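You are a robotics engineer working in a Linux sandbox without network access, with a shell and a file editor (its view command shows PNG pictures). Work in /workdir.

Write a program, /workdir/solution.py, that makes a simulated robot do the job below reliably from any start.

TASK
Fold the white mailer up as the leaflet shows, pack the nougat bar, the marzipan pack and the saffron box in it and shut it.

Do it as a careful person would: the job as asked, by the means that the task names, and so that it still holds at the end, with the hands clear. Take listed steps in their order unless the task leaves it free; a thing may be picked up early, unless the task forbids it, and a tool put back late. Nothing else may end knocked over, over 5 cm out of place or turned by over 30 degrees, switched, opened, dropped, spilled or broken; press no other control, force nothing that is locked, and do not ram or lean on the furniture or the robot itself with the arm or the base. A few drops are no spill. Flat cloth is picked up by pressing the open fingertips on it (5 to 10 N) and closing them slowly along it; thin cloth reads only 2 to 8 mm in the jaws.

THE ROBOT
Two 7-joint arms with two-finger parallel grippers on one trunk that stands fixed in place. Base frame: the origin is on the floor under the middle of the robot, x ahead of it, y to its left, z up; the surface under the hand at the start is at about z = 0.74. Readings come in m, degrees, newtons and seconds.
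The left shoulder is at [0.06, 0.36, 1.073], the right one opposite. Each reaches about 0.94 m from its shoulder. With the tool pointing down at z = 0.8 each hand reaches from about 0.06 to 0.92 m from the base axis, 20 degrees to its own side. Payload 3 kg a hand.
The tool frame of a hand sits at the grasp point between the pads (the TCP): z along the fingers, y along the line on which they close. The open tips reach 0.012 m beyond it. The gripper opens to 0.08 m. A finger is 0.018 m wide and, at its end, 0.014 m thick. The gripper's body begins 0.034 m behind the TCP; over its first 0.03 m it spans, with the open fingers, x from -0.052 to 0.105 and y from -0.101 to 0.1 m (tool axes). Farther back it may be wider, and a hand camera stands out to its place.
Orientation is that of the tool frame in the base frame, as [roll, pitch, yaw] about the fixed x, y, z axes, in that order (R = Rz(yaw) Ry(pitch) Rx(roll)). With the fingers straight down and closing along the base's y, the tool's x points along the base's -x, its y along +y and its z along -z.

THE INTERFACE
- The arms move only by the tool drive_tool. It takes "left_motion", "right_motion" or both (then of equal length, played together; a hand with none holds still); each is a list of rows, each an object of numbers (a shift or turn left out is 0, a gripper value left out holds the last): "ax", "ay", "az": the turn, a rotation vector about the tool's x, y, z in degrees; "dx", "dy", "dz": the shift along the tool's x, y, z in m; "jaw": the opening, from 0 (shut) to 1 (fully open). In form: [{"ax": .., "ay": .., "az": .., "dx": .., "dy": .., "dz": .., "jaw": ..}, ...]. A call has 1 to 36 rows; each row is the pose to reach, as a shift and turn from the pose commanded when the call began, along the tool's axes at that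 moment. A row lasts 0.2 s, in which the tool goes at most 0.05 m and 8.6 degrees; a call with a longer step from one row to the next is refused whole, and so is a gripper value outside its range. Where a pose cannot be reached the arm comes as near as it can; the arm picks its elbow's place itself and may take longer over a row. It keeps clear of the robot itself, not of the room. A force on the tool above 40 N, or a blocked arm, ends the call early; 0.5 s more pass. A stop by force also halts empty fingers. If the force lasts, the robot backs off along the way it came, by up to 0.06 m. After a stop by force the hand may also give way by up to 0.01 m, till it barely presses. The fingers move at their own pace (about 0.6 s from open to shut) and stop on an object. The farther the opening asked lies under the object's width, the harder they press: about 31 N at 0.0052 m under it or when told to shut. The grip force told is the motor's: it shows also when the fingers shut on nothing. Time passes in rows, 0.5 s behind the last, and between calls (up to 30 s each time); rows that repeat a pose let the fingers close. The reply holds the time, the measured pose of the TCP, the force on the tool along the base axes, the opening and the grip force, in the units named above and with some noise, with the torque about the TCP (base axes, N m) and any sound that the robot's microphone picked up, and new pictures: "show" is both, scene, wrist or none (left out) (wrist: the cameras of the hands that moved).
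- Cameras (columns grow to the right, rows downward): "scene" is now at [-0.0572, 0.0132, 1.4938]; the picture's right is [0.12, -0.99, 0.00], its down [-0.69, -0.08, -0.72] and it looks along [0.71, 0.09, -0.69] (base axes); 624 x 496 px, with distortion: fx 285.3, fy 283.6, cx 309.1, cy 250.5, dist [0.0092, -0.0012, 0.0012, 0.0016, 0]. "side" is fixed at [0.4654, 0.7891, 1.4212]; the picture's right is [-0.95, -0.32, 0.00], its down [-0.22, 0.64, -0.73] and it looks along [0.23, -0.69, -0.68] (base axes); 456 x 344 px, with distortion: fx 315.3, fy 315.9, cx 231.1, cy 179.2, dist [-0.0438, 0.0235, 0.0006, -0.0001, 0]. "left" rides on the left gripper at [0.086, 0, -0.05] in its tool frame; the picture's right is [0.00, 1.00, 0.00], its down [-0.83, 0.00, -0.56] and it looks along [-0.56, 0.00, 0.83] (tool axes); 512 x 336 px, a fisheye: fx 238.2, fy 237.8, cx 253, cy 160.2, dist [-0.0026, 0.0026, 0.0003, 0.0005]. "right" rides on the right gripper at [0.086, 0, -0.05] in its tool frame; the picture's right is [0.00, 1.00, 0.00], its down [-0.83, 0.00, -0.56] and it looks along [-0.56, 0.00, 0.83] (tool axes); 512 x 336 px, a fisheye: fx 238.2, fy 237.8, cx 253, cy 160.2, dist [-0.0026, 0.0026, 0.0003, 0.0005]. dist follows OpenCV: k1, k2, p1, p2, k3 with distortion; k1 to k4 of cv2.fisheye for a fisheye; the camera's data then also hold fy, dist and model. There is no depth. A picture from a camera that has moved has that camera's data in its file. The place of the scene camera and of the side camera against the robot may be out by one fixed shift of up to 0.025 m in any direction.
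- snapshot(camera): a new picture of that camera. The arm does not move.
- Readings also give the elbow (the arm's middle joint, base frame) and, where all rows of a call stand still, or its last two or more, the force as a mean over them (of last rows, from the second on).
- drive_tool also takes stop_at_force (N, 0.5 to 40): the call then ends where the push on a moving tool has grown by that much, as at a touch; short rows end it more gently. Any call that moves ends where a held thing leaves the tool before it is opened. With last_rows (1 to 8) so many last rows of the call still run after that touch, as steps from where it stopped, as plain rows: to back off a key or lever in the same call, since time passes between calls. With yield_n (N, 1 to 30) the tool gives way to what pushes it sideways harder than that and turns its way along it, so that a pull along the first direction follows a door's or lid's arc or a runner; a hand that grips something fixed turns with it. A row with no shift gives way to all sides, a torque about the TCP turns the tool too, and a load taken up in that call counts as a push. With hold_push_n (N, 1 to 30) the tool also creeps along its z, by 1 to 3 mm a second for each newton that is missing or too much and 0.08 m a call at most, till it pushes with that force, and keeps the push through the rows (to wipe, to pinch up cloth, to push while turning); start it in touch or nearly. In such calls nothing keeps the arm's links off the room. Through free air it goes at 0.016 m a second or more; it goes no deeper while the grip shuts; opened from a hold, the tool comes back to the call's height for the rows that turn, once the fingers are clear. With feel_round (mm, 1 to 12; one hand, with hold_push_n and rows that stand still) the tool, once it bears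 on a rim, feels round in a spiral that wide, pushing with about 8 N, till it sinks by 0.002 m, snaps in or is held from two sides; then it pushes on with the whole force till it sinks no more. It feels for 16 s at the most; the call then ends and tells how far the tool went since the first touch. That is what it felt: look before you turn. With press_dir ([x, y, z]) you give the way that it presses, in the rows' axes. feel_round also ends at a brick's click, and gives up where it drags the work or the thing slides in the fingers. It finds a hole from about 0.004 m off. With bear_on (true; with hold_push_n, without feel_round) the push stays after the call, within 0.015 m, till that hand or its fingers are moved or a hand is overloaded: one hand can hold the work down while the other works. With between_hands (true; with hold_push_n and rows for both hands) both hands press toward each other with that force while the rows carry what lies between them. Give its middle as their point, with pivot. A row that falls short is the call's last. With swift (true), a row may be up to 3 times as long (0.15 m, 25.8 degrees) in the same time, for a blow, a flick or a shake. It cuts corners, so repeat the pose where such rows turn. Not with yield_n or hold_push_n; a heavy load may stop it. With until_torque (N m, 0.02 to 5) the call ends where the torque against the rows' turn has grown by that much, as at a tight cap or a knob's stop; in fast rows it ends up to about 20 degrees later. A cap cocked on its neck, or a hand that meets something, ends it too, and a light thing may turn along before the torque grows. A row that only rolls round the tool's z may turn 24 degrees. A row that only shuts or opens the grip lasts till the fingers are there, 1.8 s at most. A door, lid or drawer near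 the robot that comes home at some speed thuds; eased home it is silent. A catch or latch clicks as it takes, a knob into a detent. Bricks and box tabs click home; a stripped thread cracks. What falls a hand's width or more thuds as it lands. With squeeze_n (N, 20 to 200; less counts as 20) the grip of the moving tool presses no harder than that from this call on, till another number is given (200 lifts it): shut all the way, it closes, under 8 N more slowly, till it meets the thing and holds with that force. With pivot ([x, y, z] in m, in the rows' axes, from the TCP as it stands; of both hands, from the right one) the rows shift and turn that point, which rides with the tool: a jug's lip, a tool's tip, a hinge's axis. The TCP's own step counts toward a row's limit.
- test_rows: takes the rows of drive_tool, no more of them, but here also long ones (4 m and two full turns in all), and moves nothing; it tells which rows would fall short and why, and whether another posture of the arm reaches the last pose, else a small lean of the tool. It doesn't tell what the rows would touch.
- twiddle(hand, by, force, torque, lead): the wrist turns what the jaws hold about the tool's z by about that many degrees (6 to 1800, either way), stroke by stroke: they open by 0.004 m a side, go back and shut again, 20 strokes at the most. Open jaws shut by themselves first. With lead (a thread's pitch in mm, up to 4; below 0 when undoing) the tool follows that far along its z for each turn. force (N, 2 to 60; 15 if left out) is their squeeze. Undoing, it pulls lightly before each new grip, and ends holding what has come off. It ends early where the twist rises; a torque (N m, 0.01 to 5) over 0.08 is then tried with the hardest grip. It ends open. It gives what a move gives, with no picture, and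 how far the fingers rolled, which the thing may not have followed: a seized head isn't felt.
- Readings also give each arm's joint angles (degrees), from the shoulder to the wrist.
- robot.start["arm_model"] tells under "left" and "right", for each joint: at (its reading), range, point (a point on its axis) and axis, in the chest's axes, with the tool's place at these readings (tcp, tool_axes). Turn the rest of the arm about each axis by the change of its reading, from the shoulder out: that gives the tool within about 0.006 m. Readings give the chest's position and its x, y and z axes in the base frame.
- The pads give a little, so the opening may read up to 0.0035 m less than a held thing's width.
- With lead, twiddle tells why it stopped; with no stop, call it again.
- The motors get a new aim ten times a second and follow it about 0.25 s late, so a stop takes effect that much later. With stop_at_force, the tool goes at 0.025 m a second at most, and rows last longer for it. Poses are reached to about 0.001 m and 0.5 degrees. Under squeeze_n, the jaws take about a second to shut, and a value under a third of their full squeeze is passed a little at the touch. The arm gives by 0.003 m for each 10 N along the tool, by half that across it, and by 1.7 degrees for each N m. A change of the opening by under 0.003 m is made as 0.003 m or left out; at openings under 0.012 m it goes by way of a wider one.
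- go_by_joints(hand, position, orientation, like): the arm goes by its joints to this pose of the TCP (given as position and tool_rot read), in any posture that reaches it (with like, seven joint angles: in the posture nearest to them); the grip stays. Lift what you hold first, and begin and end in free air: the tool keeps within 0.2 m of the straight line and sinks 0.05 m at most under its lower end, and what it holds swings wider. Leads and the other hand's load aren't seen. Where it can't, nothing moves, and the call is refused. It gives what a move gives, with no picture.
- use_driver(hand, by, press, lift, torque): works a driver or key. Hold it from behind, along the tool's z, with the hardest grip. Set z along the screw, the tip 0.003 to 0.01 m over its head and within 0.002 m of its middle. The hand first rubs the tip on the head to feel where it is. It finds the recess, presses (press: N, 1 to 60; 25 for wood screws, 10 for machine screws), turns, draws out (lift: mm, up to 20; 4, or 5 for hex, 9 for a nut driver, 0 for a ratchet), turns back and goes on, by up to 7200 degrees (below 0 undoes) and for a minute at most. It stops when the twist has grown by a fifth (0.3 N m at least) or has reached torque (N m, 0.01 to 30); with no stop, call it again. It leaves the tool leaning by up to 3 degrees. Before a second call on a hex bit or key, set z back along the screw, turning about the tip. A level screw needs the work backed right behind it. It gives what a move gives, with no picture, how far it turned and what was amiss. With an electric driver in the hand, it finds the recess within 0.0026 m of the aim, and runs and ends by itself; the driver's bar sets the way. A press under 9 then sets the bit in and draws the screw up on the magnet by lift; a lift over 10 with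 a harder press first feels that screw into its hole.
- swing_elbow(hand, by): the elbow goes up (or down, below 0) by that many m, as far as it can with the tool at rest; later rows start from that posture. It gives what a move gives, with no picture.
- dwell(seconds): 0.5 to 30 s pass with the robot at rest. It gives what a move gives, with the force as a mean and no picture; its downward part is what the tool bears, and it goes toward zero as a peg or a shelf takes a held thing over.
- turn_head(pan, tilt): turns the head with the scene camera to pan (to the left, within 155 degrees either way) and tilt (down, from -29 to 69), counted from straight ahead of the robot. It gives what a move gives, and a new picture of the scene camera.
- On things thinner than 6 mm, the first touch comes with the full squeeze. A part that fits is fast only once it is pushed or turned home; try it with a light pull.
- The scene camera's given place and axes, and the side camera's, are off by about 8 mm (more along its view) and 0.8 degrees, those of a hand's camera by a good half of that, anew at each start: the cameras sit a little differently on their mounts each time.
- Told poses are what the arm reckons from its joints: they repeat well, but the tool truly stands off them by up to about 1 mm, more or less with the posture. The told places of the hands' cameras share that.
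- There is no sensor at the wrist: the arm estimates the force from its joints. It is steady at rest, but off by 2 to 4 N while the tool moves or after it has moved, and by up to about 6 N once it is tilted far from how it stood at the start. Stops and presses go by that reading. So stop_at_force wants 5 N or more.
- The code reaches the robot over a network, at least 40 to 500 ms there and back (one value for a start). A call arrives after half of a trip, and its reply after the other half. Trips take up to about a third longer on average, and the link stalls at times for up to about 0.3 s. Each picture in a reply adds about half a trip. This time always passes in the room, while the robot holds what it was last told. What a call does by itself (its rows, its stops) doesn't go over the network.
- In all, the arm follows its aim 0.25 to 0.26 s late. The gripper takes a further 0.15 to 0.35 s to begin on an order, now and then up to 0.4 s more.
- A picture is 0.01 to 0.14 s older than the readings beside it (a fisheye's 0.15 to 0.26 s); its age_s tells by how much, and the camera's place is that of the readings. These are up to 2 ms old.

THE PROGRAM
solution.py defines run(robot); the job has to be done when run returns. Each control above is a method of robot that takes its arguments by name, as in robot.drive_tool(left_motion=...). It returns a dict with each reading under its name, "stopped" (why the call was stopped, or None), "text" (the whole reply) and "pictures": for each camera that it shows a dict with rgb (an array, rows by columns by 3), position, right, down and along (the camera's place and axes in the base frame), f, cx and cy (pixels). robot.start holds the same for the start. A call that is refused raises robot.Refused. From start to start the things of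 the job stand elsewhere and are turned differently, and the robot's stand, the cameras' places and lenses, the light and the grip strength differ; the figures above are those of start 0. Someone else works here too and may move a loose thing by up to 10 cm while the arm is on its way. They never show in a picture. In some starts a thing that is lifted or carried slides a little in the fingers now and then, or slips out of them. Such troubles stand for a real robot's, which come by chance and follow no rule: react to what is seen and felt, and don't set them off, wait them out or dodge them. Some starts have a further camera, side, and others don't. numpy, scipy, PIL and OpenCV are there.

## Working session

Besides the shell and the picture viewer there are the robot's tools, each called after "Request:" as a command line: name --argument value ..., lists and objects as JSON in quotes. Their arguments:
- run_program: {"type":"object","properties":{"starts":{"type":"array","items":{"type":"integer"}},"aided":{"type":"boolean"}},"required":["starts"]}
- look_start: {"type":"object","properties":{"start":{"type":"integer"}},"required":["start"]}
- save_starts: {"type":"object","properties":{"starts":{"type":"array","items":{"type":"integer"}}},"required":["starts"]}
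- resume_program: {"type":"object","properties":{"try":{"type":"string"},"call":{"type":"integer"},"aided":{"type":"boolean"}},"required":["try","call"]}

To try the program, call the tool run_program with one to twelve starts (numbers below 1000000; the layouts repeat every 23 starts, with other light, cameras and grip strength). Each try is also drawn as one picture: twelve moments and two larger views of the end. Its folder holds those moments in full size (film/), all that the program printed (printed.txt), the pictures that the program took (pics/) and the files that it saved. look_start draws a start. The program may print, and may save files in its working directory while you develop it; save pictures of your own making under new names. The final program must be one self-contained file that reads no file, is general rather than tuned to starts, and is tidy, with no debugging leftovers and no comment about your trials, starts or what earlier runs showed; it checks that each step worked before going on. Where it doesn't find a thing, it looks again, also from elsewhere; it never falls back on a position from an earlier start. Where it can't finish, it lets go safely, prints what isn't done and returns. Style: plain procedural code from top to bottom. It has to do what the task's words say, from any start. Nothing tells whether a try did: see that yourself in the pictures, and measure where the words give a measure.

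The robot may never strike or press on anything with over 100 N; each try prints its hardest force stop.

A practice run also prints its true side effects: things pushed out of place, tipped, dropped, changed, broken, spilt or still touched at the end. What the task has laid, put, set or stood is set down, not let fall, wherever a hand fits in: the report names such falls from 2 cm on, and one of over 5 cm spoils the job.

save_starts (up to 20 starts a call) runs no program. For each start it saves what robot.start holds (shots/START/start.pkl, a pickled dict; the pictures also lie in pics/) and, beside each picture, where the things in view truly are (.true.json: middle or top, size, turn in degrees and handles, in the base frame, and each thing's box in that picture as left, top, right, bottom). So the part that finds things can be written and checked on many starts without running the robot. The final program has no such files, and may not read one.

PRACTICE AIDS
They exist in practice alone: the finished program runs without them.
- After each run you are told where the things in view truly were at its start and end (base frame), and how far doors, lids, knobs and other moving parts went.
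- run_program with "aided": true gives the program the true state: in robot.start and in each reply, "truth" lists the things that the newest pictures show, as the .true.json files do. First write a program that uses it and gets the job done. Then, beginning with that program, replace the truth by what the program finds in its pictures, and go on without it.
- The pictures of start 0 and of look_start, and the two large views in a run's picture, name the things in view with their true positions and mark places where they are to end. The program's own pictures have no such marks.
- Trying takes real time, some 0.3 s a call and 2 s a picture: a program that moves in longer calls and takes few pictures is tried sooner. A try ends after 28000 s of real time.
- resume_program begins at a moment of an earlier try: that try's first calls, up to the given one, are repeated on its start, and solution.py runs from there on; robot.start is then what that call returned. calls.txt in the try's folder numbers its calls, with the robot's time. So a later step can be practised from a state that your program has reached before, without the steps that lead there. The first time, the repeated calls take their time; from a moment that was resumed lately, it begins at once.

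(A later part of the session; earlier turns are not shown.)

```bash
cd /workdir; cat close.py job.py dev.py; cat mk lg ed.py
```

```text
# ---------------------------------------------------------------- packing

# name: length, width, height; then how it is laid in: the tips' place, the camera's side, the hand's roll and pitch
GOODS = {'marzipan pack': ((100, 50, 18), ((-33, 2.5, 20), 270, -8, 8)),
         'saffron box': ((60, 42, 17), ((38, 6, 20), 270, 8, 8)),
         'nougat bar': ((120, 45, 17), ((0, 7, 36), 0, 12, 0))}
OVER_BOX = tool((0, -45, 160), 270)


def good_colours(view, near, reach, cell, hidden=True):
    """A level grid through near, how clearly each cell shows neither tray nor wood, and which good its colours suggest."""
    def gap(colour):
        warm, yellow = np.moveaxis(tint - colour, -1, 0)
        return np.hypot(warm - 0.35 * yellow, 0.4 * yellow)

    def around(mask):
        return ndimage.maximum_filter(ndimage.uniform_filter(mask * 1.0, int(12 / cell)) > 0.6, int(44 / cell))

    grid = near + np.stack(np.broadcast_arrays(*np.mgrid[-reach:reach:cell, -reach:reach:cell], 0), -1)
    eye, tint = lens_pose(view)[:3, 3], np.nan_to_num(sample(view, 'tint', grid))
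    mailer = meets_card(stacked_frames(S['box'], S['angles']), eye, grid.reshape(-1, 3), np.inf).reshape(grid.shape[:2])
    ground = (eye + (grid - eye) * (eye[2] - TABLE) / (eye[2] - near[2]) - GRID[0, 0])[..., 1::-1] / CELL
    tint[ndimage.maximum_filter(mailer & hidden, int(16 / cell)) | ~(lookup(S['to_edge'], ground) > 0)] = 0
    green = np.median(np.vstack([tint[gap(TRAY) < 0.045], TRAY]), axis=0)
    red, purple = around((tint[..., 0] > 0.15) & (tint[..., 1] > -0.35)), around(tint[..., 1] < -0.42)
    cream = (gap((-0.15, -0.19)) < 0.09) & ~red & ~purple & (lookup(S['to_tall'], ground) > 0)
    return (grid, np.clip(np.minimum(gap(green), gap((0, 0))) / 0.03 - 1, 0, 1),
            {'marzipan pack': red, 'saffron box': purple, 'nougat bar': cream})


def find_good(view, name, near, reach):
    """The frame on top of a good, searched for in the level plane through near; None if it is not there."""
    length, width, height = GOODS[name][0]
    corners = np.array([(-1, -1, 0), (1, -1, 0), (1, 1, 0), (-1, 1, 0)]) * (length / 2, width / 2, 0)
    grid, foreign, colours = good_colours(view, near, reach + 80, 2.5)
    score, index, rough = best_match(foreign * colours[name], [corners[:, :2]], range(0, 180, 6), 2.5, 8)
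    S['score'] = score
    if score < 0.4:
        return None
    near, eye = grid[index], lens_pose(view)[:3, 3]
    grid, foreign, _ = good_colours(view, near, length / 2 + 20, 1)
    fits = []
    for yaw in rough + np.r_[-9:9.1:1.5, 81:99.1:1.5]:
        top = apply(turn(Z, yaw), corners)
        underside = top + (eye - near - top) * height / (eye[2] - near[2] + height)
        outline = cv2.convexHull(np.vstack([top, underside])[:, :2].astype(np.float32))[:, 0]
        fits.append(best_match(foreign, [outline], [0], 1, 5)[:2] + (yaw,))
    _, index, yaw = max(fits)
    return shift(grid[index]) @ turn(Z, yaw)


def on_tray(place):
    return least('to_any', level(place, 0)[None], [(0, 0, 0)])[0] < 0


def good_grasp(top, name):
    """The easier of the two ways round to grasp a good across its width, 4 mm above its underside."""
    poses = [tool((*top[:2, 3], TABLE + 4 + 6 * on_tray(top[:2, 3])), heading(top) + half) for half in (0, 180)]
    return min(poses, key=lambda T: strain('right', T) + abs(heading(T) % 360 - 210) / 200) @ turn(Y, GOODS[name][1][3])


def search_good(name):
    """Look for a good over the tray, then over the rest of the table."""
    middle = S['tray'].mean(0) if len(S['tray']) else GRID[90, 110]
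    for x, y in (middle[:2], middle[:2] - (100, 0), (middle[:2] + S['box'][:2, 3]) / 2, S['box'][:2, 3]):
        swing({'right': tool((np.clip(x - 50, 400, 680), y, TABLE + 220), 180)}, 200)
        top = find_good(picture('right'), name, np.array([x, y, TABLE + 6 + GOODS[name][0][2]]), 220)
        if top is not None:
            return top
    return None


def pick(name, top):
    """Grasp a good and lift it a little; False if it is not in the hand then."""
    _, width, height = GOODS[name][0]
    grasp = good_grasp(top, name)
    for _ in range(4):
        swing({'right': above(grasp, 100)}, 100, jaw={'right': width + 18})
        top = find_good(picture('right'), name, grasp[:3, 3] + (height - 4) * Z, 60)
        if top is None:
            return False
        before, grasp = grasp, good_grasp(top, name)
        if np.linalg.norm((grasp - before) @ (50, 0, 0, 1)) < 15:
            break
    swing({'right': above(grasp, 24)})
    if move({'right': grasp}, stop_at_force=7):
        lift_off('right', 1.5)
    if S['right'][2, 3] < grasp[2, 3] + 8:
        grip('right', 0, squeeze_n=20)
        if abs(opening('right') - width) < 5:
            move({'right': above(grasp, 30)}, step=20)
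            return abs(opening('right') - width) < 5
        grip('right', width + 18)
    lift_off('right', 100)
    return False


def marzipan_offset(pitch):
    """How far the held marzipan pack has slid toward the hand's camera."""
    ends = np.arange(25, 80, 0.5)
    underside = [[(x, y, 4) for x in ends] for y in range(-15, 16, 5)]
    red = sample(picture('right'), 'tint', apply(S['right'] @ turn(Y, -pitch), underside))[..., 0] > 0.1
    return ends[red.mean(0) > 0.5].max(initial=25) - 50


def lay_in(name):
    """Bring the held good into the box and let it go there; False if it is not in then."""
    (_, width, _), (place, camera, roll, pitch) = GOODS[name]
    taken = S['right']
    hover = tool((*place[:2], 100), camera) @ turn(Y, pitch)
    for _ in range(3):
        expected = S['box']
        swing({'right': expected @ hover}, 100, step=25, twist=6)
        if abs(opening('right') - width) > 5:
            return False
        locate('right', 'left')
        if apart(S['box'], expected) > 20:
            continue
        offset = marzipan_offset(pitch) if name == 'marzipan pack' else 0
        if abs(offset) > 15:
            break
        goal = tool(place, camera) @ turn(X, roll) @ shift(-offset) @ turn(Y, pitch)
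        work({'right': above(goal, 65)})
        work({'right': goal}, stop_at_force=7)
        if local('right')[2, 3] < place[2] + 12:
            grip('right', width + 7)
            work({'right': [above(goal, 70), OVER_BOX]})
            locate('right')
            return True
        lift_off('right', 100 - local('right')[2, 3])
    swing({'right': above(taken, 15)}, 110, step=25, twist=6)
    set_down('right')
    return False


def set_down(hand):
    move({hand: above(S[hand], TABLE + 4 - S[hand][2, 3])}, stop_at_force=7)
    grip(hand, opening(hand) + 10)
    lift_off(hand, 100)


def seen_in_box(name):
    swing({'right': S['box'] @ tool((0, 50, 170), 270)}, 170)
    grid, _, colours = good_colours(picture('right'), apply(S['box'], (0, 0, 21)), 100, 2.5, hidden=False)
    u, v, _ = np.moveaxis(apply(inv(S['box']), grid), -1, 0)
    return colours[name][(np.abs(u) < 85) & (np.abs(v) < 50)].mean() > 0.12


def pack(name):
    for _ in range(6):
        top = search_good(name)
        if top is None and seen_in_box(name) or top is not None and pick(name, top) and lay_in(name):
            return
    raise Trouble('the %s could not be packed' % name)


def pack_goods():
    slide('left', last_place())
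    leave_side('left')
    locate('left')
    move({'left': shift(0, 80, 40) @ S['left']})
    travel('left', tool((540, S['box'][1, 3] + 300, TABLE + 270), 130))
    for name in GOODS:
        pack(name)


# ---------------------------------------------------------------- shutting

def wing_hold(side, lid, wing):
    return (crease('back', 89) @ crease('lid', lid) @ crease(('wing', side), wing)
            @ shift(114 * side, 180, 1.5) @ tool((0, 0, 0), 38 * side - 90, 90, 90 - 52 * side))


def astride_wing(side, lid, out, behind=0, skew=25, up=77):
    """One finger lies behind the lid, the other holds the wing square to it."""
    T = turn(X, -0.45 * (lid + 10)) @ turn(Y, side * skew) @ tool((0, 0, 0), side * 40 - 90, 90, 90 - side * 50)
    ahead = np.sign(T[2, 1])
    front, rear = [apply(T, [(x, ahead * k * (20 + y), -z) for x in (-9, 9) for y in (0, 14) for z in (0, 18)])
                   for k in (1, -1)]
    place = (side * (88.5 + out - (side * front[:, 0]).min()), 123.5 + up - front[:, 1].mean(), -behind - rear[:, 2].max())
    return crease('back', 89) @ crease('lid', lid) @ shift(np.array(place)) @ T


def last_place():
    scenes = [{hand: [wing_hold(side, -34, 0) @ shift(0, 0, -60), wing_hold(side, 50, 0), astride_wing(side, -8, 80, 6, 0),
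                      astride_wing(side, 50, 0)] for side, hand in HANDS.items()}, {'left': [astride_side(1, 24)]},
              {'right': [OVER_BOX, tool((-33, 3, 100), 270), tool((0, 7, 100), 0)]},
              {'left': [wing_hold(-1, -25, 0)], 'right': [wing_hold(1, -25, 105)]},
              {'left': [wing_hold(-1, -25, 105)], 'right': [wing_hold(1, -25, 35)]}]
    return best_place((570, 100, -90), range(-130, -49, 10), scenes, shape(S['angles']), [(-80, -25), (80, -25), (0, 40)])


def both_jaws(width):
    return dict.fromkeys(HANDS.values(), width)


def grip_both(width):
    move({hand: [S[hand]] * 2 for hand in HANDS.values()}, jaw=both_jaws(width), squeeze_n=200)


def let_go_both():
    grip_both(40)
    move({hand: S[hand] @ shift(0, 0, -70) for hand in HANDS.values()})


def pinch_wings():
    holds = {hand: wing_hold(side, -34, 0) for side, hand in HANDS.items()}
    for _ in range(4):
        swing({hand: S['box'] @ above(hold, 60) @ shift(0, 0, -70) for hand, hold in holds.items()}, 200, jaw=both_jaws(80))
        locate('right', 'left')
        if apart(S['box'], S['place']) > 50:
            park('left')
            take_hold('right', front_hold(pinch(40), 88))
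            slide('right', S['place'])
            let_go('right', 130)
            continue
        work({hand: [hold @ shift(0, 0, -60), hold] for hand, hold in holds.items()}, step=15)
        grip_both(0)
        if holds_card('left') and holds_card('right'):
            return
        let_go_both()
    raise Trouble('the wings could not be grasped')


def fold_wings():
    """Pinch both wings, bend the lid forward and back with them, and fold each in turn."""
    pinch_wings()
    stages = route([(-34, 0, 0), (50, 0, 0), (-25, 0, 0), (-25, 0, 105), (-25, 0, 35), (-25, 105, 35), (-8, 48, 48)], 5)
    work({hand: [wing_hold(side, stage[0], stage[1 + (side > 0)]) for stage in stages] for side, hand in HANDS.items()},
         step=15, twist=5)
    if not (holds_card('left') and holds_card('right')):
        raise Trouble('a wing slipped from the fingers')
    let_go_both()
    S['angles'].update({'lid': -5, 'flap': 51, ('wing', -1): 48, ('wing', 1): 48})
    locate('right', 'left')


def nearer_side():
    """The side whose hand reaches over the upright lid more easily."""
    return min(HANDS, key=lambda side: strain(HANDS[side], S['box'] @ mirrored(side, tool((0, 70, 250), 0))) - 0.1 * side)


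def crush_flap():
    """Fold the flap flat against the upright lid between the fingers, so that it stays square."""
    def on_flap(flap):
        return mirrored(side, tool(apply(upright @ crease('flap', flap), (0, 269, 0)) + 32 * Y, 0))

    def astride(width):
        return mirrored(side, tool(apply(upright, (0, 200, 0)) + (4 - width / 2) * Y, 0))

    side, upright = nearer_side(), crease('back', 89) @ crease('lid', -5)
    hand, other = HANDS[side], HANDS[-side]
    start = local(hand)
    move({other: S[other] @ shift(0, 0, -45), hand: above(S[hand], 60)}, jaw={hand: 64})
    for _ in range(3):
        work({hand: above(on_flap(50), 35)})
        if not work({hand: [on_flap(flap) for flap in range(50, 131, 10)]}, stop_at_force=18):
            break
        lift_off(hand, 240 - local(hand)[2, 3])
        locate(hand, other, ranges={'lid': (-25, 15)})
    else:
        raise Trouble('the flap does not fold')
    for width in (44, 34, 24, 56):
        work({hand: [astride(width)] * 2}, jaw={hand: width})
    work({hand: above(astride(56), 80)}, step=15)
    work({hand: [above(start, 50), start]})
    S['angles'].update(lid=0.1, flap=85)


def tuck_wings():
    """Squeeze the wings square and tip the lid forward until they are inside the side walls; False if they jam."""
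    def both(*points, **options):
        return work({hand: [astride_wing(side, *point) for point in points] for side, hand in HANDS.items()}, **options)

    swing({hand: S['box'] @ astride_wing(side, -7, 80, 6, 0) for side, hand in HANDS.items()}, 200, jaw=both_jaws(40))
    locate('right', 'left', ranges={'lid': (-20, 30)})
    start = np.clip(S['angles']['lid'] - 2, -22, -7)
    both((start, 80, 6, 0), (start, 45, 6, 0), step=15)
    if (both((start, 20, 6, 0), (start, -1, 4, 0), step=3, stop_at_force=14)
            or both((start, -1, 4, 12), (start, -1, 3, 25), twist=3)
            or both(*[(lid, -1, 0, 25, 77 - 0.12 * lid) for lid in range(5, 51, 5)], step=4, stop_at_force=16)):
        return False
    both((50, 4, 0, 25, 71), step=2)
    S['angles'].update({'lid': 44, ('wing', -1): 88, ('wing', 1): 88})
    return True


def leave_wing(side):
    hand = HANDS[side]
    work({hand: [shift(side * out, 1, up) @ local(hand) for out, up in ((26, 4), (66, 45))]}, step=15)


def tuck_flap(side, lid_held):
    """With one finger on the lid and one on the flap, steer the flap in behind the front wall; False if it jams."""
    def on_flap(flap, lid):
        front = apply(crease('back', 90) @ crease('lid', 46) @ crease('flap', flap), (12, 268, 0))
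        return mirrored(side, turn(X, lid - 46, (0, 56.5, 68.5)) @ tool(front, 0, 5, 270, (0, 21, 0)))

    def behind_edge(lid):
        return mirrored(side, tool(apply(crease('back', 90) @ crease('lid', lid), (12, 192, 0)) - 30 * Y, 0))

    hand, start = HANDS[side], np.clip(S['angles']['lid'] - 3, 46, 54)
    swing({hand: S['box'] @ above(on_flap(75, start), 40)}, 170, jaw={hand: 42})
    look(hand)
    if work({hand: [on_flap(flap, start) for flap in (75, 85, 95)]}, step=5, stop_at_force=14):
        return False
    if lid_held:
        leave_wing(-side)
    if work({hand: [on_flap(flap, start) for flap in (102, 109, 114, 119)]
             + [on_flap(119, lid) for lid in np.linspace(start, 67, 6)[1:]]}, step=3.5, stop_at_force=14):
        return False
    work({hand: behind_edge(69)}, jaw={hand: 60}, twist=5)
    return not work({hand: [behind_edge(lid) for lid in (75, 80, 85)]}, step=2, stop_at_force=14)


def press_lid(side):
    hand = HANDS[side]
    swing({hand: S['box'] @ mirrored(side, tool((0, -35, 120), 0))}, 120, jaw={hand: 0})
    work({hand: mirrored(side, tool((0, -35, 66), 0))}, step=2.5, stop_at_force=18)


def shut_lid():
    """Tuck in the wings and the flap and press the lid down; the lid's angle tells how far that has got."""
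    side = nearer_side()
    hand, other = HANDS[side], HANDS[-side]
    for _ in range(5):
        wings_out = S['angles']['lid'] < 30
        going = not wings_out or tuck_wings()
        if wings_out:
            leave_wing(side)
        if going and S['angles']['lid'] < 75:
            going = tuck_flap(side, wings_out)
            lift_off(hand, 40)
        if going:
            press_lid(side)
        if abs(local(other)[0, 3]) < 130:
            leave_wing(-side)
        swing({hand: S['box'] @ mirrored(side, tool((40, -70, 215), 300))}, 215)
        park(other)
        locate(hand, ranges={'lid': (-15, 93)})
        if S['angles']['lid'] > 85:
            return
    raise Trouble('the lid does not stay shut')


# ---------------------------------------------------------------- the job

STEPS = [(survey, 'finding the mailer'), (take_blank, 'raising the front wall'), (fold_front, 'folding the front wall'),
         (fold_back, 'folding the back wall'), (fold_left_ears, 'folding the left ears'),
         (close_left_side, 'rolling in the left wall'), (fold_right_ears, 'folding the right ears'),
         (close_right_side, 'rolling in the right wall'), (pack_goods, 'packing the goods'),
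         (fold_wings, 'folding the wings'), (crush_flap, 'folding the flap'), (shut_lid, 'shutting the lid')]


def let_go_safely(hand):
    S[hand] = measured(hand)
    if S['reply'][hand + '_finger_force'] > 8 and opening(hand) > 30:
        set_down(hand)
    elif S[hand][2, 3] < TABLE + 200:
        grip(hand, max(opening(hand), 30))
        back_off(hand, 100)


def setup(robot):
    S.update(robot=robot, reply=robot.start, wood={}, mounts={}, angles=dict(FLAT))
    S.update({hand: measured(hand) for hand in HANDS.values()})


def run(robot):
    setup(robot)
    for k, (step, _) in enumerate(STEPS):
        try:
            step()
        except (Trouble, robot.Refused) as trouble:
            print('Stopped: %s. Not done: %s.' % (trouble, ', '.join(words for _, words in STEPS[k:])))
            for hand in HANDS.values():
                try:
                    let_go_safely(hand)
                except (Trouble, robot.Refused) as trouble:
                    print('The %s hand could not be drawn clear: %s.' % (hand, trouble))
            return
    print('The mailer is folded, packed and shut.')

# ---------------------------------------------------------------- development aids
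import pickle,builtins,traceback,inspect,time
np.set_printoptions(precision=1,suppress=True,linewidth=200)
CREASES=[n for n in PANELS if n!='floor']
TN={'white mailer':'floor','front wall':'front','back wall':'back','lid':'lid','tuck flap':'flap'}
for sd,w in HANDS.items():
    for a,b in(('front ear','front ear'),('back ear','back ear'),('outer wall','outer'),('wall top','top'),('inner wall','inner'),('lid wing','wing')): TN[w+' '+a]=(b,sd)
MID={'floor':(0,0),'front':(0,-89.8),'back':(0,90.2),'lid':(0,178.4),'flap':(0,263),'front ear':(120,-88.6),'back ear':(120,88.6),'outer':(132,0),'top':(168.9,0),'inner':(205.2,0),'wing':(111.9,178.2)}
def ab(n): return {'front':'FW','back':'BW','lid':'L','flap':'TF','floor':'B'}[n] if isinstance(n,str) else 'lr'[n[1]>0]+''.join(w[0] for w in n[0].split()).upper()
D=dict(calls=0,things={},tangles={n:0. for n in CREASES},tfloor=None,fresh=[],help=False,verbose=(),n=0)
I=lambda v:np.round(v).astype(int)
def truth(cams=''):
    for c in cams.split(): S['robot'].snapshot(camera=c)
    seen={}
    for t in D['fresh']:
        n=t['name'].replace('white mailer ','')
        if n in TN: seen[TN[n]]=t
        else: D['things'][n]=t
    A=D['tangles']
    for n,t in seen.items():
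        if n!='floor': A[n]=t['now']
    ok=lambda n:n=='floor' or (n in seen and ok(PANELS[n][0]))
    F=panel_frames(np.eye(4),A); P=[];Q=[]
    for n,t in seen.items():
        if ok(n):
            m=MID[n] if isinstance(n,str) else (MID[n[0]][0]*n[1],MID[n[0]][1])
            P.append(apply(F[n],(m[0],m[1],1.5))); Q.append(np.array(t['centre'])*1000)
    D['tok']=len(P)>=3
    if len(P)>=3:
        P,Q=np.array(P),np.array(Q); R=Rotation.align_vectors(Q-Q.mean(0),P-P.mean(0))[0].as_matrix()
        T=np.eye(4); T[:3,:3]=R; T[:3,3]=Q.mean(0)-R@P.mean(0); D['tfloor']=T
    D['seen']=seen
    return D['tfloor'],dict(A)
def flat(T): return level(T[:3,3],heading(T))
def log(*a):
    with open('log.txt','a') as f: builtins.print(D['calls'],*a,file=f)
def hands(): return ' '.join('%s%s F%s w%.0f'%(h[0],I((inv(S['box'])@measured(h))[:3,3]),I(S['box'][:3,:3].T@S['reply'][h+'_ft_force']),opening(h)) for h in HANDS.values())
def st(tag,cams='scene'):
    T,A=truth(cams); E=inv(S['box'])@T
    log(tag,hands(),'box',I(E[:3,3]),I(rotvec(E)),'|',' '.join('%s=%.0f'%(ab(n),A[n]) for n in CREASES if n in D['seen'] and abs(A[n])>1.5 and not (n not in('front','lid','flap',('wing',1),('wing',-1)) and abs(A[n]-90)<3)),
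        *['%s%s'%(n[:3],I(p)) for n in GOODS if any(t['name']==n for t in D['fresh']) for p in [apply(inv(flat(T)),np.array(D['things'][n]['centre'])*1000)] if abs(p[0])<90 and abs(p[1])<70 and D.get('goods',tag=='end')])
class Counter:
    def __init__(s,r): s.r=r; s.start=r.start; s.Refused=r.Refused
    def __getattr__(s,n):
        f=getattr(s.r,n)
        def g(*a,**k):
            D['calls']+=1; r=f(*a,**k)
            if n!='snapshot': D['fresh']=[]
            else: D['fresh']+=r.get('truth') or []
            if n!='snapshot':
                who=[f.function for f in inspect.stack(0)[1:8] if f.function not in('move','work','g','both','dmove')]
                S['reply']=r; extra=[l for l in r['text'].split('\n') if l.startswith('heard')]
                with open('moves.txt','a') as o: builtins.print(D['calls'],'/'.join(who[:2]),hands() if 'box' in S else '',*[I(r[h+'_joint angles']) for h in HANDS.values()],r['stopped'] or '',*extra,file=o)
            return r
        return g
_move=move
def dmove(*a,**k):
    r=_move(*a,**k)
    if any(f.function in D['verbose'] for f in inspect.stack(0)[1:6]): st('  .','scene right')
    return r
move=dmove
_picture=picture
def picture(camera,data=None):
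    v=_picture(camera,data); D.setdefault('views',[]).append(dict(camera=camera,data={k:v[k] for k in('position','right','down','along','f','fy','cx','cy','dist','model') if k in v},png=cv2.imencode('.png',v['rgb'])[1],opening=opening(camera) if camera in HANDS.values() else 0)); return v
def dump(tag,**k):
    D['n']+=1; pickle.dump(dict(views=D['views'],wood=S['wood'],mounts=S['mounts'],tfloor=D['tfloor'],tangles=dict(D['tangles']),seen=list(D['seen']),things=dict(D['things']),hands={h:(measured(h),opening(h)) for h in HANDS.values()},**k),open('look_%02d_%s.pkl'%(D['n'],tag),'wb')); D['views']=[]
_look=look
def look(*hs,ranges=None):
    D['views']=[]; box,angles=S['box'],dict(S['angles']); who=[f.function for f in inspect.stack(0)[1:4] if f.function!='locate'][0]
    t=time.process_time(); ok=_look(*hs,ranges=ranges); t=time.process_time()-t
    if not D['fresh']: log('look',who,ok,I((inv(box)@S['box'])[:2,3])); return ok
    T,A=truth('scene'); dump(who,box=box,angles=angles,ranges=ranges); rock=-rotvec(inv(flat(T))@T)[0]; L=flat(T@crease('floor',-max(rock,0))); E=inv(L)@S['box']; P=inv(L)@box
    fit=sum(a for a,b in S['shown'].values()),sum(b for a,b in S['shown'].values())
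    log(who,'ok' if ok else 'FAIL','%d/%d'%fit,'was',I(P[:2,3]),'%.0f'%heading(P),'err',E[:2,3],'%.1f'%heading(E),('tilt %s est %.0f'%(I(rotvec(inv(flat(T))@T)[:2]),S['angles']['floor']) if T[2,2]<0.9998 or abs(S['angles']['floor'])>1.5 else ''),'' if D['tok'] else 'STALE',
        ' '.join('%s=%.0f%s'%(ab(n),A[n],'(%+.0f)'%(S['angles'][n]-A[n]) if abs(S['angles'][n]-A[n])>2.5 else '') for n in CREASES if n in D['seen'] and (abs(S['angles'][n]-A[n])>2.5 or n in (ranges or{}) or (n in('front','lid') and abs(A[n])>2))),'t%.1f'%t if t>3 else '')
    if D['help'] and D['tok'] and (not ok or np.linalg.norm(E[:2,3])>4 or abs(heading(E))>2.5 or any(abs(S['angles'][n]-A[n])>8 for n in ranges or{} if n in D['seen'])):
        log('   HELPED'); S['box']=L; S['angles']=dict(S['angles'])|{'floor':rock*(rock>1.5)}|{n:A[n] for n in D['seen'] if n!='floor' and (angles[n] or n in (ranges or{}))}; return True
    return ok
_find=find_good
def find_good(view,name,near,reach):
    T=_find(view,name,near,reach)
    if D['fresh']:
        truth(); t=D['things'].get(name); D['views']=D['views'][-1:]; dump(name[:4],name=name,near=near,reach=reach)
        if t: G=level(np.array(t['centre'])*1000,t['yaw']); log('good',name,'%.2f'%S['score'],I(np.array(t['centre'])*1000),None if T is None else ((inv(G)@T)[:2,3],round((heading(T)-t['yaw']+90)%180-90)))
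    return T
_slide=slide
def slide(hand,goal): log('slide',I(goal[:2,3]),round(heading(goal))); _slide(hand,goal)
_plan=plan_scoop
def plan_scoop(): r=_plan(); log('plan',*r[:3],-r[3][:3,2]); return r
_map=map_table
def map_table(views):
    _map(views)
    if D['fresh']:
        T,A=truth(); dump('survey',box=S['box']); E=inv(flat(T))@S['box']; log('survey',I(T[:2,3]),round(heading(T)),'err',E[:2,3],'%.1f'%heading(E),*[np.r_[M[:3,3],rotvec(M)] for M in S['mounts'].values()])
def mark(name): pickle.dump(dict(S={k:v for k,v in S.items() if k not in('robot','reply')},D={k:v for k,v in D.items() if k in('calls','things','tangles','tfloor','n')}),open('mark_%s.pkl'%name,'wb'))
def play(robot,first=None,last=None,**options):
    D.update(options); ST=[f for f,_ in STEPS]; names=[f.__name__ for f in ST]
    if first:
        import zlib; M=pickle.loads(zlib.decompress(SAVED)); S.update(M['S']); D.update(M['D']); S.update(robot=Counter(robot),reply=robot.start)
    else: setup(Counter(robot))
    try:
        for f in ST[names.index(first) if first else 0:names.index(last)+1 if last else None]:
            if f is not ST[0]: mark(f.__name__)
            f()
        log('END')
    except (Trouble,robot.Refused) as e: log('TROUBLE in',f.__name__,str(e)[:300])
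    except Exception: log('BUG',traceback.format_exc()[-900:])
    if robot.start.get('truth'): st('end','scene left right')
#!/usr/bin/env python3
# mk "play args" [RUN step]
import sys,glob,pickle,ast,zlib
a=sys.argv[1:]; s=''.join(open('/workdir/'+f).read() for f in('lib.py','see.py','plan.py','steps.py','close.py','job.py','dev.py'))
args=a[0] if a else ''
if len(a)>2:
    f=glob.glob('/workdir/runs/%s*/mark_%s.pkl'%(a[1],a[2]))[0]; b=open(f,'rb').read()
    s+='\nSAVED=%r\n'%zlib.compress(b); print(f.split('/')[3],'call',pickle.loads(b)['D']['calls']); args='%r,'%a[2]+args
s+='def run(robot): play(robot,%s)\n'%args if args else 'def run(robot): play(robot)\n'
ast.parse(s); open('/workdir/solution.py','w').write(s)
#!/bin/bash
for r in "$@"; do for d in /workdir/runs/$r*; do echo "== ${d##*/}"; cut -c1-${W:-175} $d/log.txt; done; done
def sub(f,*pairs):
    s=open(f).read()
    for a,b in pairs:
        assert s.count(a)==1,(f,a,s.count(a)); s=s.replace(a,b)
    open(f,'w').write(s)
def span(f,a,b=None):
    s=open(f).read(); i=s.index(a); return s[i:s.index(b,i) if b else None]
```

```bash
cd /workdir; cut -c1-230 runs/096_start14/moves.txt; echo; sed -n '/^8[5-9] /,/^130 /p' runs/096_start10/moves.txt | cut -c1-230; ls runs/096_start10 runs/096_start10/film; W=200 ./lg 096_start2 096_start8
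```

```text
1 swing/survey  [  3 -17  -3 141  -1  55   1] [ 24  -4   7 128   1  56  30] 
4 swing/survey  [  8   1 -17 123  18  58 -99] [ 19   4   0 120  17  50 -72] 
7 swing/survey  [  10    9   -9  112    2   60 -164] [  18   20    8   96   -3   64 -138] 
10 swing/take_blank l[-35 166 177] F[ 2  2 -4] w0 r[ -40 -103  131] F[-1 -1  2] w60 [  63  -99  -93  153  -80   67 -209] [  30   42   15   87  -10   52 -157] 
14 scoop/take_blank l[-35 164 166] F[0 3 0] w0 r[ -41 -104  101] F[0 1 2] w60 [  62  -98  -94  153  -82   66 -209] [  30   44   15   87  -11   49 -157] 

85 fold_left_ears/play l[-131   -1  170] F[0 0 0] w0 r[ 68 -56  44] F[2 3 4] w3 [  0  12  12 127  -3  41 -70] [ 25  38  13 112  13  24 -73] 
88 swing/park l[-408  -49  280] F[0 1 0] w0 r[ 66 -57  44] F[2 3 4] w3 [-16  -8  -3 134   0  54 -18] [ 25  38  13 112  13  24 -72] 
89 slide/slide l[-408  -49  280] F[-1  1  0] w0 r[92 81 44] F[-3 -2  2] w3 [-16  -8  -3 134   0  54 -19] [  19   68   18   51   -7   73 -134] 
93 prebend_left/close_left_side l[-234  364  280] F[0 2 0] w0 r[ 67 -55  46] F[-2 -1  7] w3 [-16  -8  -3 134   0  54 -19] [  20   68   18   51   -6   73 -134] 
94 swing/take_flap l[ 49 268 212] F[0 3 0] w80 r[ 67 -55  45] F[1 1 6] w3 [-11  47   8  64  20  85 -35] [  20   68   18   51   -6   73 -135] 
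98 take_flap/close_left_side l[ 40 218  63] F[1 2 0] w80 r[ 67 -56  45] F[0 1 6] w3 [ -8  53   9  77  21  67 -38] [  20   68   18   51   -6   73 -135] 
99 take_flap/close_left_side l[ 45 179 168] F[-1  2 -1] w80 r[ 67 -56  45] F[-1  0  6] w3 [-12  52  14  66  28  88 -28] [  20   68   18   51   -6   73 -134] 
100 grip/take_flap l[ 45 179 167] F[-1  2 -1] w3 r[ 66 -56  45] F[-2  0  5] w3 [-12  52  14  66  28  88 -27] [  20   68   18   51   -6   72 -134] 
101 grip/let_go l[ 46 179 167] F[-1  2 -1] w3 r[ 66 -56  45] F[ 0  1 -2] w30 [-12  52  14  66  28  88 -28] [  20   68   17   52   -6   72 -134] 
102 back_off/let_go l[ 46 180 167] F[-1  2 -1] w3 r[ 79 -57  90] F[-1  1 -3] w30 [-12  52  14  66  28  88 -28] [  20   67   18   46   -6   79 -134] 
103 swing/close_left_side l[ 45 180 167] F[-1  2 -2] w3 r[-262   -6  100] F[ 1  0 -2] w0 [-12  52  14  66  28  88 -28] [ 82  31 -22 115 -16  33   1] 
106 close_left_side/play l[ 49 179 167] F[-1  2 -2] w3 r[-237   -5   20] F[-1 -2 -2] w0 [-12  52  14  66  28  88 -28] [ 79  42 -21 110 -14  26   2] 
107 raise_side/close_left_side l[ 49 179 167] F[-1  2 -2] w3 r[-107   -4  119] F[-1 -1 -2] w0 [-12  52  14  66  28  88 -28] [ 62  36 -16 102  -8  37 -19] 
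108 close_left_side/play l[ 49  79 212] F[1 4 1] w3 r[-107   -5  118] F[ 1 -3 -3] w0 [ 9 36  6 82  7 73 -4] [ 62  36 -16 102  -8  37 -19] 
109 roll_in/close_left_side l[ 50  79 211] F[0 3 0] w3 r[-138   -5  110] F[ 2 -3  0] w50 [ 9 36  6 81  7 73 -4] [ 66  35 -17 105  -7  36 -17] 
110 roll_in/close_left_side l[ 50  78 210] F[-1  2 -2] w3 r[-76  -5  64] F[1 1 1] w50 [ 9 36  6 82  7 72 -4] [ 59  44 -15  97  -5  33 -22] 
111 roll_in/close_left_side l[ 50  79 211] F[0 2 0] w3 r[-88  -4  30] F[ 1 -1  1] w50 [ 9 36  6 82  7 73 -4] [ 48  48  -4  90   4  41 -33] 
112 roll_in/close_left_side l[ 50  79 211] F[1 2 0] w3 r[-92  -5  30] F[ 1 -1 -1] w30 [ 9 36  6 82  7 73 -4] [ 48  48  -4  91   4  41 -33] 
113 roll_in/close_left_side l[ 50  79 211] F[0 2 0] w3 r[-94  -4  30] F[ 1 -1  0] w8 [ 9 36  6 81  7 73 -4] [ 48  48  -4  92   4  41 -33] 
114 roll_in/close_left_side l[ 50  79 211] F[0 2 0] w3 r[-94  -5  16] F[-1 -1  1] w8 [ 9 36  6 82  7 73 -4] [ 48  49  -4  91   4  40 -33] 
115 roll_in/close_left_side l[ 50  79 211] F[0 2 0] w3 r[-95  -4  29] F[ 0 -1 -1] w24 [ 9 36  6 81  7 73 -4] [ 48  48  -4  92   4  41 -32] 
116 roll_in/close_left_side l[ 50  79 211] F[0 2 0] w3 r[-95  -4  29] F[ 0 -1 -1] w9 [ 9 36  6 81  7 73 -4] [ 48  48  -4  92   4  41 -32] 
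117 roll_in/close_left_side l[ 50  79 211] F[0 2 0] w3 r[-95  -5  16] F[ 0 -2  2] w9 [ 9 36  6 82  7 73 -4] [ 48  49  -4  91   4  40 -32] 
118 roll_in/close_left_side l[ 50  79 211] F[0 2 0] w3 r[-95  -5  30] F[-1 -1 -1] w24 [ 9 36  6 81  7 73 -4] [ 48  48  -4  92   4  41 -32] 
119 roll_in/close_left_side l[ 50  79 211] F[0 2 0] w3 r[-95  -5  30] F[-1 -1 -1] w8 [ 9 36  6 81  7 73 -4] [ 48  48  -4  92   4  41 -32] 
120 roll_in/close_left_side l[ 50  79 211] F[0 2 0] w3 r[-95  -5  16] F[-1 -1  0] w8 [ 9 36  6 81  7 73 -4] [ 48  49  -3  91   4  40 -32] 
121 roll_in/close_left_side l[ 50  79 211] F[0 2 0] w3 r[-95  -5  30] F[ 0 -1 -2] w24 [ 9 36  6 81  7 73 -4] [ 48  48  -3  92   4  40 -32] 
122 roll_in/close_left_side l[ 50  79 211] F[0 2 0] w3 r[-95  -5  30] F[ 0 -1 -2] w9 [ 9 36  6 81  7 73 -4] [ 48  48  -3  92   4  40 -32] 
123 roll_in/close_left_side l[ 50  78 211] F[1 2 0] w3 r[-94  -5  15] F[ 0 -1  0] w9 [ 9 36  6 81  7 73 -4] [ 49  49  -5  91   6  40 -33] 
124 roll_in/close_left_side l[ 50  78 211] F[0 2 0] w3 r[-95  -5  30] F[ 0 -1 -1] w24 [ 9 36  6 81  7 73 -4] [ 49  48  -5  92   6  41 -33] 
125 roll_in/close_left_side l[ 50  79 211] F[0 2 0] w3 r[-95  -5  30] F[ 0 -1 -1] w9 [ 9 36  6 81  7 73 -4] [ 49  48  -5  92   6  41 -33] 
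126 roll_in/close_left_side l[ 50  79 211] F[0 2 0] w3 r[-94  -5  15] F[ 0 -3  0] w9 [ 9 36  6 81  7 73 -4] [ 49  49  -5  91   6  40 -33] 
127 roll_in/close_left_side l[ 50  79 211] F[0 2 0] w3 r[-95  -5  29] F[-1  1 -2] w24 [ 9 36  6 81  7 73 -4] [ 49  48  -5  92   5  41 -33] 
runs/096_start10:
calls.txt
film
film.png
log.txt
look_01_survey.pkl
look_02_take_blank.pkl
look_03_fold_front.pkl
look_04_fold_front.pkl
look_05_fold_front.pkl
look_06_fold_back.pkl
look_07_fold_left_ears.pkl
look_08_ears_in.pkl
look_09_prebend_left.pkl
look_10_take_flap.pkl
look_11_close_left_side.pkl
mark_close_left_side.pkl
mark_fold_back.pkl
mark_fold_front.pkl
mark_fold_left_ears.pkl
mark_take_blank.pkl
moves.txt
pics
printed.txt
solution.py

runs/096_start10/film:
00_0s.png
01_24s.png
02_47s.png
03_71s.png
04_85s.png
05_112s.png
06_126s.png
07_155s.png
08_181s.png
09_218s.png
10_248s.png
11_288s.png
== 096_start2
9 survey [590 194] -89 err [-0.6 -0.3] -0.0 [ 3.1 -3.7 -1.3  0.1 -0.2  0.3] [ 1.9  5.4 -4.3 -0.3  0.1  0.3]
9 plan 0 1 70 [-0.6  0.   0.8]
13 take_blank ok 291/292 was [-1  0] -0 err [-0.2  0.3] 0.1    
29 slide [570  80] -20
36 fold_front ok 272/325 was [ -2 -16] -2 err [1.8 0.7] 0.1 tilt [-11   0] est 11  FW=48(-3) 
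46 fold_front ok 109/122 was [-2 -6] -0 err [-0.8 -1.5] 0.1 tilt [-5  0] est 4  FW=83 
53 fold_front ok 115/130 was [-2 -2] 0 err [-2.4 -2.5] 0.1 tilt [-4  0] est 5  FW=87 
62 fold_back ok 218/246 was [-3 -2] 0 err [-1.1  1.7] -0.0   FW=90 rFE=-15(-4) 
72 slide [620  90] -75
77 fold_left_ears ok 140/165 was [0 2] -0 err [-1.2  1.1] -0.0   FW=90 rFE=-14(-4) 
87 ears_in ok 117/163 was [-2  1] -0 err [-1.3  1.3] 0.3   FW=90 lFE=82(-5) lBE=61(-6) rFE=-14(-4) 
88 slide [565  30] -15
92 prebend_left ok 156/196 was [-2  1] 0 err [-0.5  3.2] -0.0   FW=90 lFE=82(-5) lBE=61(-6) rFE=-14(-6) 
97 take_flap ok 143/188 was [2 3] -0 err [ 5.6 -3.1] 0.7 tilt [0 2] est 0  FW=90 L=-37 lFE=81(-5) rFE=-14(-3) 
105 close_left_side ok 100/155 was [ 5 -2] 1 err [0.5 1.5] 0.1 tilt [1 1] est 0  L=-27 lFE=81(-5) lO=19 
121 close_left_side ok 73/101 was [-1  8] 0 err [-1.5  0.5] 0.0   FW=88 L=-14 TF=3(-3) lT=85(+5) lI=95(-5) 
127 fold_flap ok 71/96 was [-1  1] -0 err [-5.8  1.7] -0.1   FW=88 L=-56(+3) lT=85(+5) lI=95(-5) 
128 slide [580 150] 100
132   . l[281  11 280] F[ 1  0 -1] w30 r[-91   2  24] F[-1  1  1] w24 box [ 5 -2  0] [0 0 0] | FW=88 L=-56 TF=52 lT=84 lI=95
135   . l[281  12 280] F[ 1  0 -1] w30 r[-89   1  23] F[-4  8 22] w24 box [ 5 -3  0] [0 0 0] | FW=88 L=-56 TF=52
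138   . l[281  11 280] F[ 0  1 -2] w30 r[-91   2 122] F[-1  1  0] w24 box [ 5 -3  0] [0 0 0] | FW=88 L=-56 TF=52
140 fold_right_ears ok 72/74 was [-4  3] -0 err [-1.4  2.4] 0.1   FW=88 L=-56(+18) 
143 slide [580 150] 100
147 fold_right_ears ok 86/150 was [-1  0] -0 err [ 3.3 -0.7] 0.2   FW=88 BW=90(-5) L=-56(+11) 
154 ears_in ok 115/132 was [ 3 -1] 0 err [ 0.6 -1.5] 0.5   FW=88 BW=89(-4) rFE=87(-110) rBE=88(-24) 
161 ears_in ok 121/136 was [ 1 -1] 1 err [ 1.1 -0.4] 0.2   FW=88 rFE=91(-4) rBE=92(-28) 
182 slide [570 100] -90
187   . l[96 -5 25] F[0 0 0] w24 r[431 -49 279] F[ 0  0 -1] w30 box [ 1 -2  0] [0 0 0] | FW=89 L=-56
190   . l[98 -5 24] F[-2 -3 21] w24 r[431 -50 280] F[ 0  0 -1] w30 box [ 1 -2  2] [0 2 0] | FW=89 L=-56
193   . l[ 95  -6 123] F[ 1  0 -2] w24 r[431 -49 279] F[-1 -1 -1] w30 box [ 1 -2  0] [0 0 0] | FW=89 L=-56 TF=52
195 pack_goods ok 90/91 was [-1  2] -0 err [-0.4  0.2] -0.1   FW=89 L=-56(+4) 
199 good marzipan pack 0.61 [ 588 -269  755] (array([ 0.8, -2.5]), 0)
201 good marzipan pack 0.82 [ 588 -269  755] (array([-1.1, -1.3]), 0)
209 lay_in ok 93/99 was [0 0] 0 err [-0.5  0.6] 0.2   FW=89 L=-56(+4) 
216 lay_in ok 94/95 was [ 0 -6] -0 err [-1.1 -0.8] -0.0   FW=89 L=-56(+4) 
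218 good saffron box 0.80 [ 503 -277  754] (array([-0.5,  0.6]), 1)
220 good saffron box 0.82 [ 503 -277  754] (array([-0.6, -0.9]), 1)
229 good saffron box 0.65 [ 533 -145  748] (array([-9.7,  2.3]), -86)
231 good saffron box 0.75 [ 533 -145  748] (array([0.1, 0.7]), 0)
233 good saffron box 0.82 [ 533 -145  748] (array([ 0.6, -1.9]), 0)
241 lay_in ok 81/89 was [-1 -1] 0 err [-0.2  0.6] 0.2   FW=89 L=-56(+4) 
247 lay_in ok 94/95 was [0 1] 0 err [0.1 0.3] -0.0   FW=89 L=-61(+9) 
249 good nougat bar 0.72 [ 673 -262  754] (array([0.5, 0. ]), 0)
251 good nougat bar 0.80 [ 673 -262  754] (array([-0.7, -1.9]), 0)
258 good nougat bar 0.74 [ 671 -261  754] (array([0. , 0.6]), 0)
260 good nougat bar 0.79 [ 671 -261  754] (array([ 0.4, -1. ]), 0)
268 lay_in ok 58/70 was [0 0] -0 err [-0.   0.2] -0.3   FW=89 L=-61(+9) 
274 lay_in ok 94/96 was [0 0] -0 err [1.3 1. ] -0.0   FW=89 L=-61(+9) 
278 pinch_wings ok 191/265 was [1 1] -0 err [ 0.5 -2.2] -0.3   L=-61(+3) 
288 fold_wings ok 115/221 was [ 2 -1] 0 err [0.7 0.2] 0.5    
301 tuck_wings ok 94/158 was [ 0 -4] 0 err [-0.8 -0.4] -0.1    
310 tuck_flap ok 65/67 was [0 2] 0 err [1.  0.2] 0.0   FW=90 L=43 
322 shut_lid ok 62/81 was [ 1 -1] 0 err [0.6 1.1] -0.1   FW=89 L=88(-28) TF=91(-11) 
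325 tuck_flap ok 49/75 was [1 1] 0 err [0.1 0.7] 0.1   FW=89 L=88(-28) TF=91(-11) 
336 shut_lid ok 67/82 was [0 1] -0 err [0.7 1.1] -0.1   FW=89 L=91(-29) TF=89(-6) 
339 tuck_flap ok 46/72 was [1 1] -0 err [1.1 0.2] -0.1   FW=89 L=91(-29) TF=89(-6) 
350 shut_lid ok 129/130 was [1 0] -0 err [0.2 0.7] 0.0   FW=89 L=91(+3) TF=89(-5) 
350 END
353 end l[-398  -62  280] F[-1 -1 -1] w40 r[ 40 -70 216] F[ 1  1 -1] w0 box [ 0 -1  0] [0 0 0] | FW=89 L=91 TF=89 rW=89 mar[-35  -1  12] saf[38  7 11] nou[ 0  6 29]
== 096_start8
9 survey [541 176] 0 err [0.4 0.5] 0.1 [ 2.1  1.3 -3.4 -0.2  0.2 -0.1] [ 2.  -1.3  7.3 -0.   0.6 -0.2]
9 plan 0 1 -40 [-0.   0.3  1. ]
13 take_blank ok 315/327 was [0 1] 0 err [-0.5  0.5] 0.1    
29 slide [546 188] -20
36 fold_front ok 281/284 was [  0 -16] 1 err [0.1 0.6] 0.1 tilt [-10   0] est 10  FW=47 
46 fold_front ok 116/119 was [-3 -6] -0 err [-0.7 -1.3] 0.0 tilt [-5  0] est 4  FW=83 
53 fold_front ok 132/136 was [-2 -4] -1 err [0.  0.3] 0.0 tilt [-4  0] est 3  FW=87 
60 fold_front ok 121/130 was [-1  0] -0 err [-0.9 -0.6] -0.0 tilt [-4  0] est 4  FW=90 
69 fold_back ok 201/239 was [-1  0] -0 err [-0.5 -0. ] -0.2   FW=90 
79 slide [596 270] -55
84 fold_left_ears ok 150/165 was [-1  0] -0 err [-0.7 -0.4] -0.2   FW=90 
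94 ears_in ok 124/159 was [0 0] -0 err [0.3 0.3] 0.1   FW=90 lFE=83(-4) lBE=62(-5) 
95 slide [553 126] -5
99 prebend_left ok 119/132 was [1 0] 0 err [0.2 0.1] -0.1   FW=90 lFE=83(-3) lBE=62(-5) 
104 take_flap ok 138/187 was [1 1] 0 err [ 3.9 -0.9] 0.3 tilt [0 1] est 0  FW=90 L=-36(+3) lFE=82(-3) 
112 close_left_side ok 90/139 was [ 3 -1] 0 err [0.4 2.3] 0.3   L=-27 lFE=82(-3) lO=22 
130 close_left_side FAIL 12/78 was [-2  7] -0 err [-2.1  6.8] -0.1   FW=88 L=-13 lT=82(+8) lI=98(-8) 
136 fold_flap ok 58/100 was [-1  8] 0 err [-1.6  2.2] -0.4   FW=88 L=-56(+3) lT=82(+8) lI=98(-8) 
137 slide [580 234] 100
141   . l[293   9 280] F[-2  1 -1] w30 r[-95   0  24] F[-1  0  6] w24 box [-1 -2  0] [0 0 0] | FW=88 L=-56 TF=52 lT=82 lI=97
144   . l[293   9 280] F[-1  1 -1] w30 r[-93  -1  24] F[-3  8 22] w24 box [-1 -2  0] [0 0 0] | FW=88 L=-56 TF=52
147   . l[293   9 280] F[-1  1  0] w30 r[-95   0 123] F[-1 -2  0] w24 box [-1 -2  0] [0 0 0] | FW=88 L=-56 TF=52
149 fold_right_ears ok 66/69 was [1 2] -0 err [-0.9  1.6] -0.0   FW=88 L=-56 
152 slide [580 234] 100
156 fold_right_ears ok 104/156 was [0 0] -0 err [0.8 0.6] -0.1   FW=88 L=-56 
163 ears_in ok 112/126 was [1 1] -0 err [2.2 0. ] 0.3   FW=88 rFE=88(-108) rBE=88(-28) 
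170 ears_in ok 119/133 was [2 0] 0 err [ 1.7 -0.3] 0.1   FW=88 rFE=91(-4) rBE=92(-29) 
194 slide [534 184] -80
199   . l[95 -4 25] F[ 1 -1  0] w24 r[ 504 -103  280] F[0 0 0] w30 box [0 0 0] [0 0 0] | FW=89 L=-56 rT=87
202   . l[98 -3 24] F[-1 -3 22] w24 r[ 504 -103  280] F[0 0 0] w30 box [0 0 3] [0 2 0] | FW=89 L=-56
205   . l[ 94  -4 125] F[ 1 -1 -1] w24 r[ 504 -103  280] F[0 1 1] w30 box [1 0 0] [0 0 0] | FW=89 L=-56 TF=52
207 pack_goods ok 88/89 was [-1  0] -0 err [-0.5  1.2] 0.1   FW=89 L=-56(+3) 
211 good marzipan pack 0.66 [648 -98 755] (array([ 3. , -0.6]), -1)
213 good marzipan pack 0.84 [648 -98 755] (array([0., 1.]), 0)
220 good marzipan pack 0.68 [649 -98 755] (array([-0.9,  1.5]), -2)
222 good marzipan pack 0.85 [649 -98 755] (array([-3.9,  1.6]), 0)
230 lay_in ok 85/114 was [0 1] 0 err [-1.2  0.1] -0.0   FW=89 L=-56 
237 lay_in ok 90/91 was [-1 -1] -0 err [-1.8 -0.6] 0.1   FW=89 L=-56 
239 good saffron box 0.57 [ 650 -183  754] (array([ 1.5, -0.5]), 3)
241 good saffron box 0.79 [ 650 -183  754] (array([0., 0.]), 0)
249 lay_in ok 97/133 was [-2 -1] 0 err [-1.6  0.1] 0.3   FW=89(+3) L=-56 
255 lay_in ok 90/91 was [-2  0] 0 err [-1.5 -0.4] 0.1   FW=89 L=-62(+7) 
257 good nougat bar 0.81 [647 -13 754] (array([0. , 1.5]), 0)
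259 good nougat bar 0.79 [647 -13 754] (array([0.5, 0.5]), 0)
268 lay_in ok 88/108 was [ 2 -1] -2 err [1.  2.5] 1.5   FW=89(-3) L=-61(+3) 
274 lay_in ok 91/92 was [1 3] 1 err [-1.3  0.6] 0.2   FW=89 L=-61(+3) 
278 pinch_wings ok 212/268 was [-1  0] 0 err [-1.1 -0.6] 0.1   L=-61 rW=-7(+7) 
286 pinch_wings ok 117/201 was [33 34] 1 err [ 0.5 -0.1] 0.6   L=-48(-11) rW=-4(+4) 
290 slide [534 184] -80
297 pinch_wings ok 184/256 was [1 0] 0 err [0.9 0.7] 0.0   L=-48(-5) TF=52(+3) rW=-4(+4) 
307 fold_wings ok 109/205 was [ 0 -2] -0 err [-1.3  0.5] 0.3    
320 tuck_wings ok 111/192 was [-2 -3] 0 err [-0.4  0.6] -0.1    
329 tuck_flap ok 64/64 was [0 2] 0 err [-0.2 -3.8] -0.1   FW=90 BW=91(-4) L=42 
341 shut_lid ok 65/84 was [-2  1] -0 err [-1.3  1.2] 0.4   FW=89 L=90(-25) TF=89(-5) 
344 tuck_flap ok 48/76 was [-1  1] 0 err [-0.5  1.6] 0.4   FW=89 L=90(-25) TF=89(-5) 
355 shut_lid ok 67/84 was [-1  2] 1 err [-1.2  1.3] 0.3   FW=89 L=90(-24) TF=89(-4) 
358 tuck_flap ok 48/76 was [-1  1] 0 err [-0.7  0.9] 0.1   FW=89 L=90(-24) TF=89(-4) 
369 shut_lid ok 119/128 was [-1  1] 0 err [-1.1  1.3] 0.2   FW=89 L=91 TF=89(-3) 
369 END
372 end l[-39 -70 215] F[ 1 -1 -1] w0 r[ 502 -108  279] F[-2 -1 -1] w40 box [ 1 -1  0] [0 0 0] | FW=89 L=91 TF=89 lW=89 mar[-32   3  12] saf[41  6 11] nou[ 4  9 29]
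```

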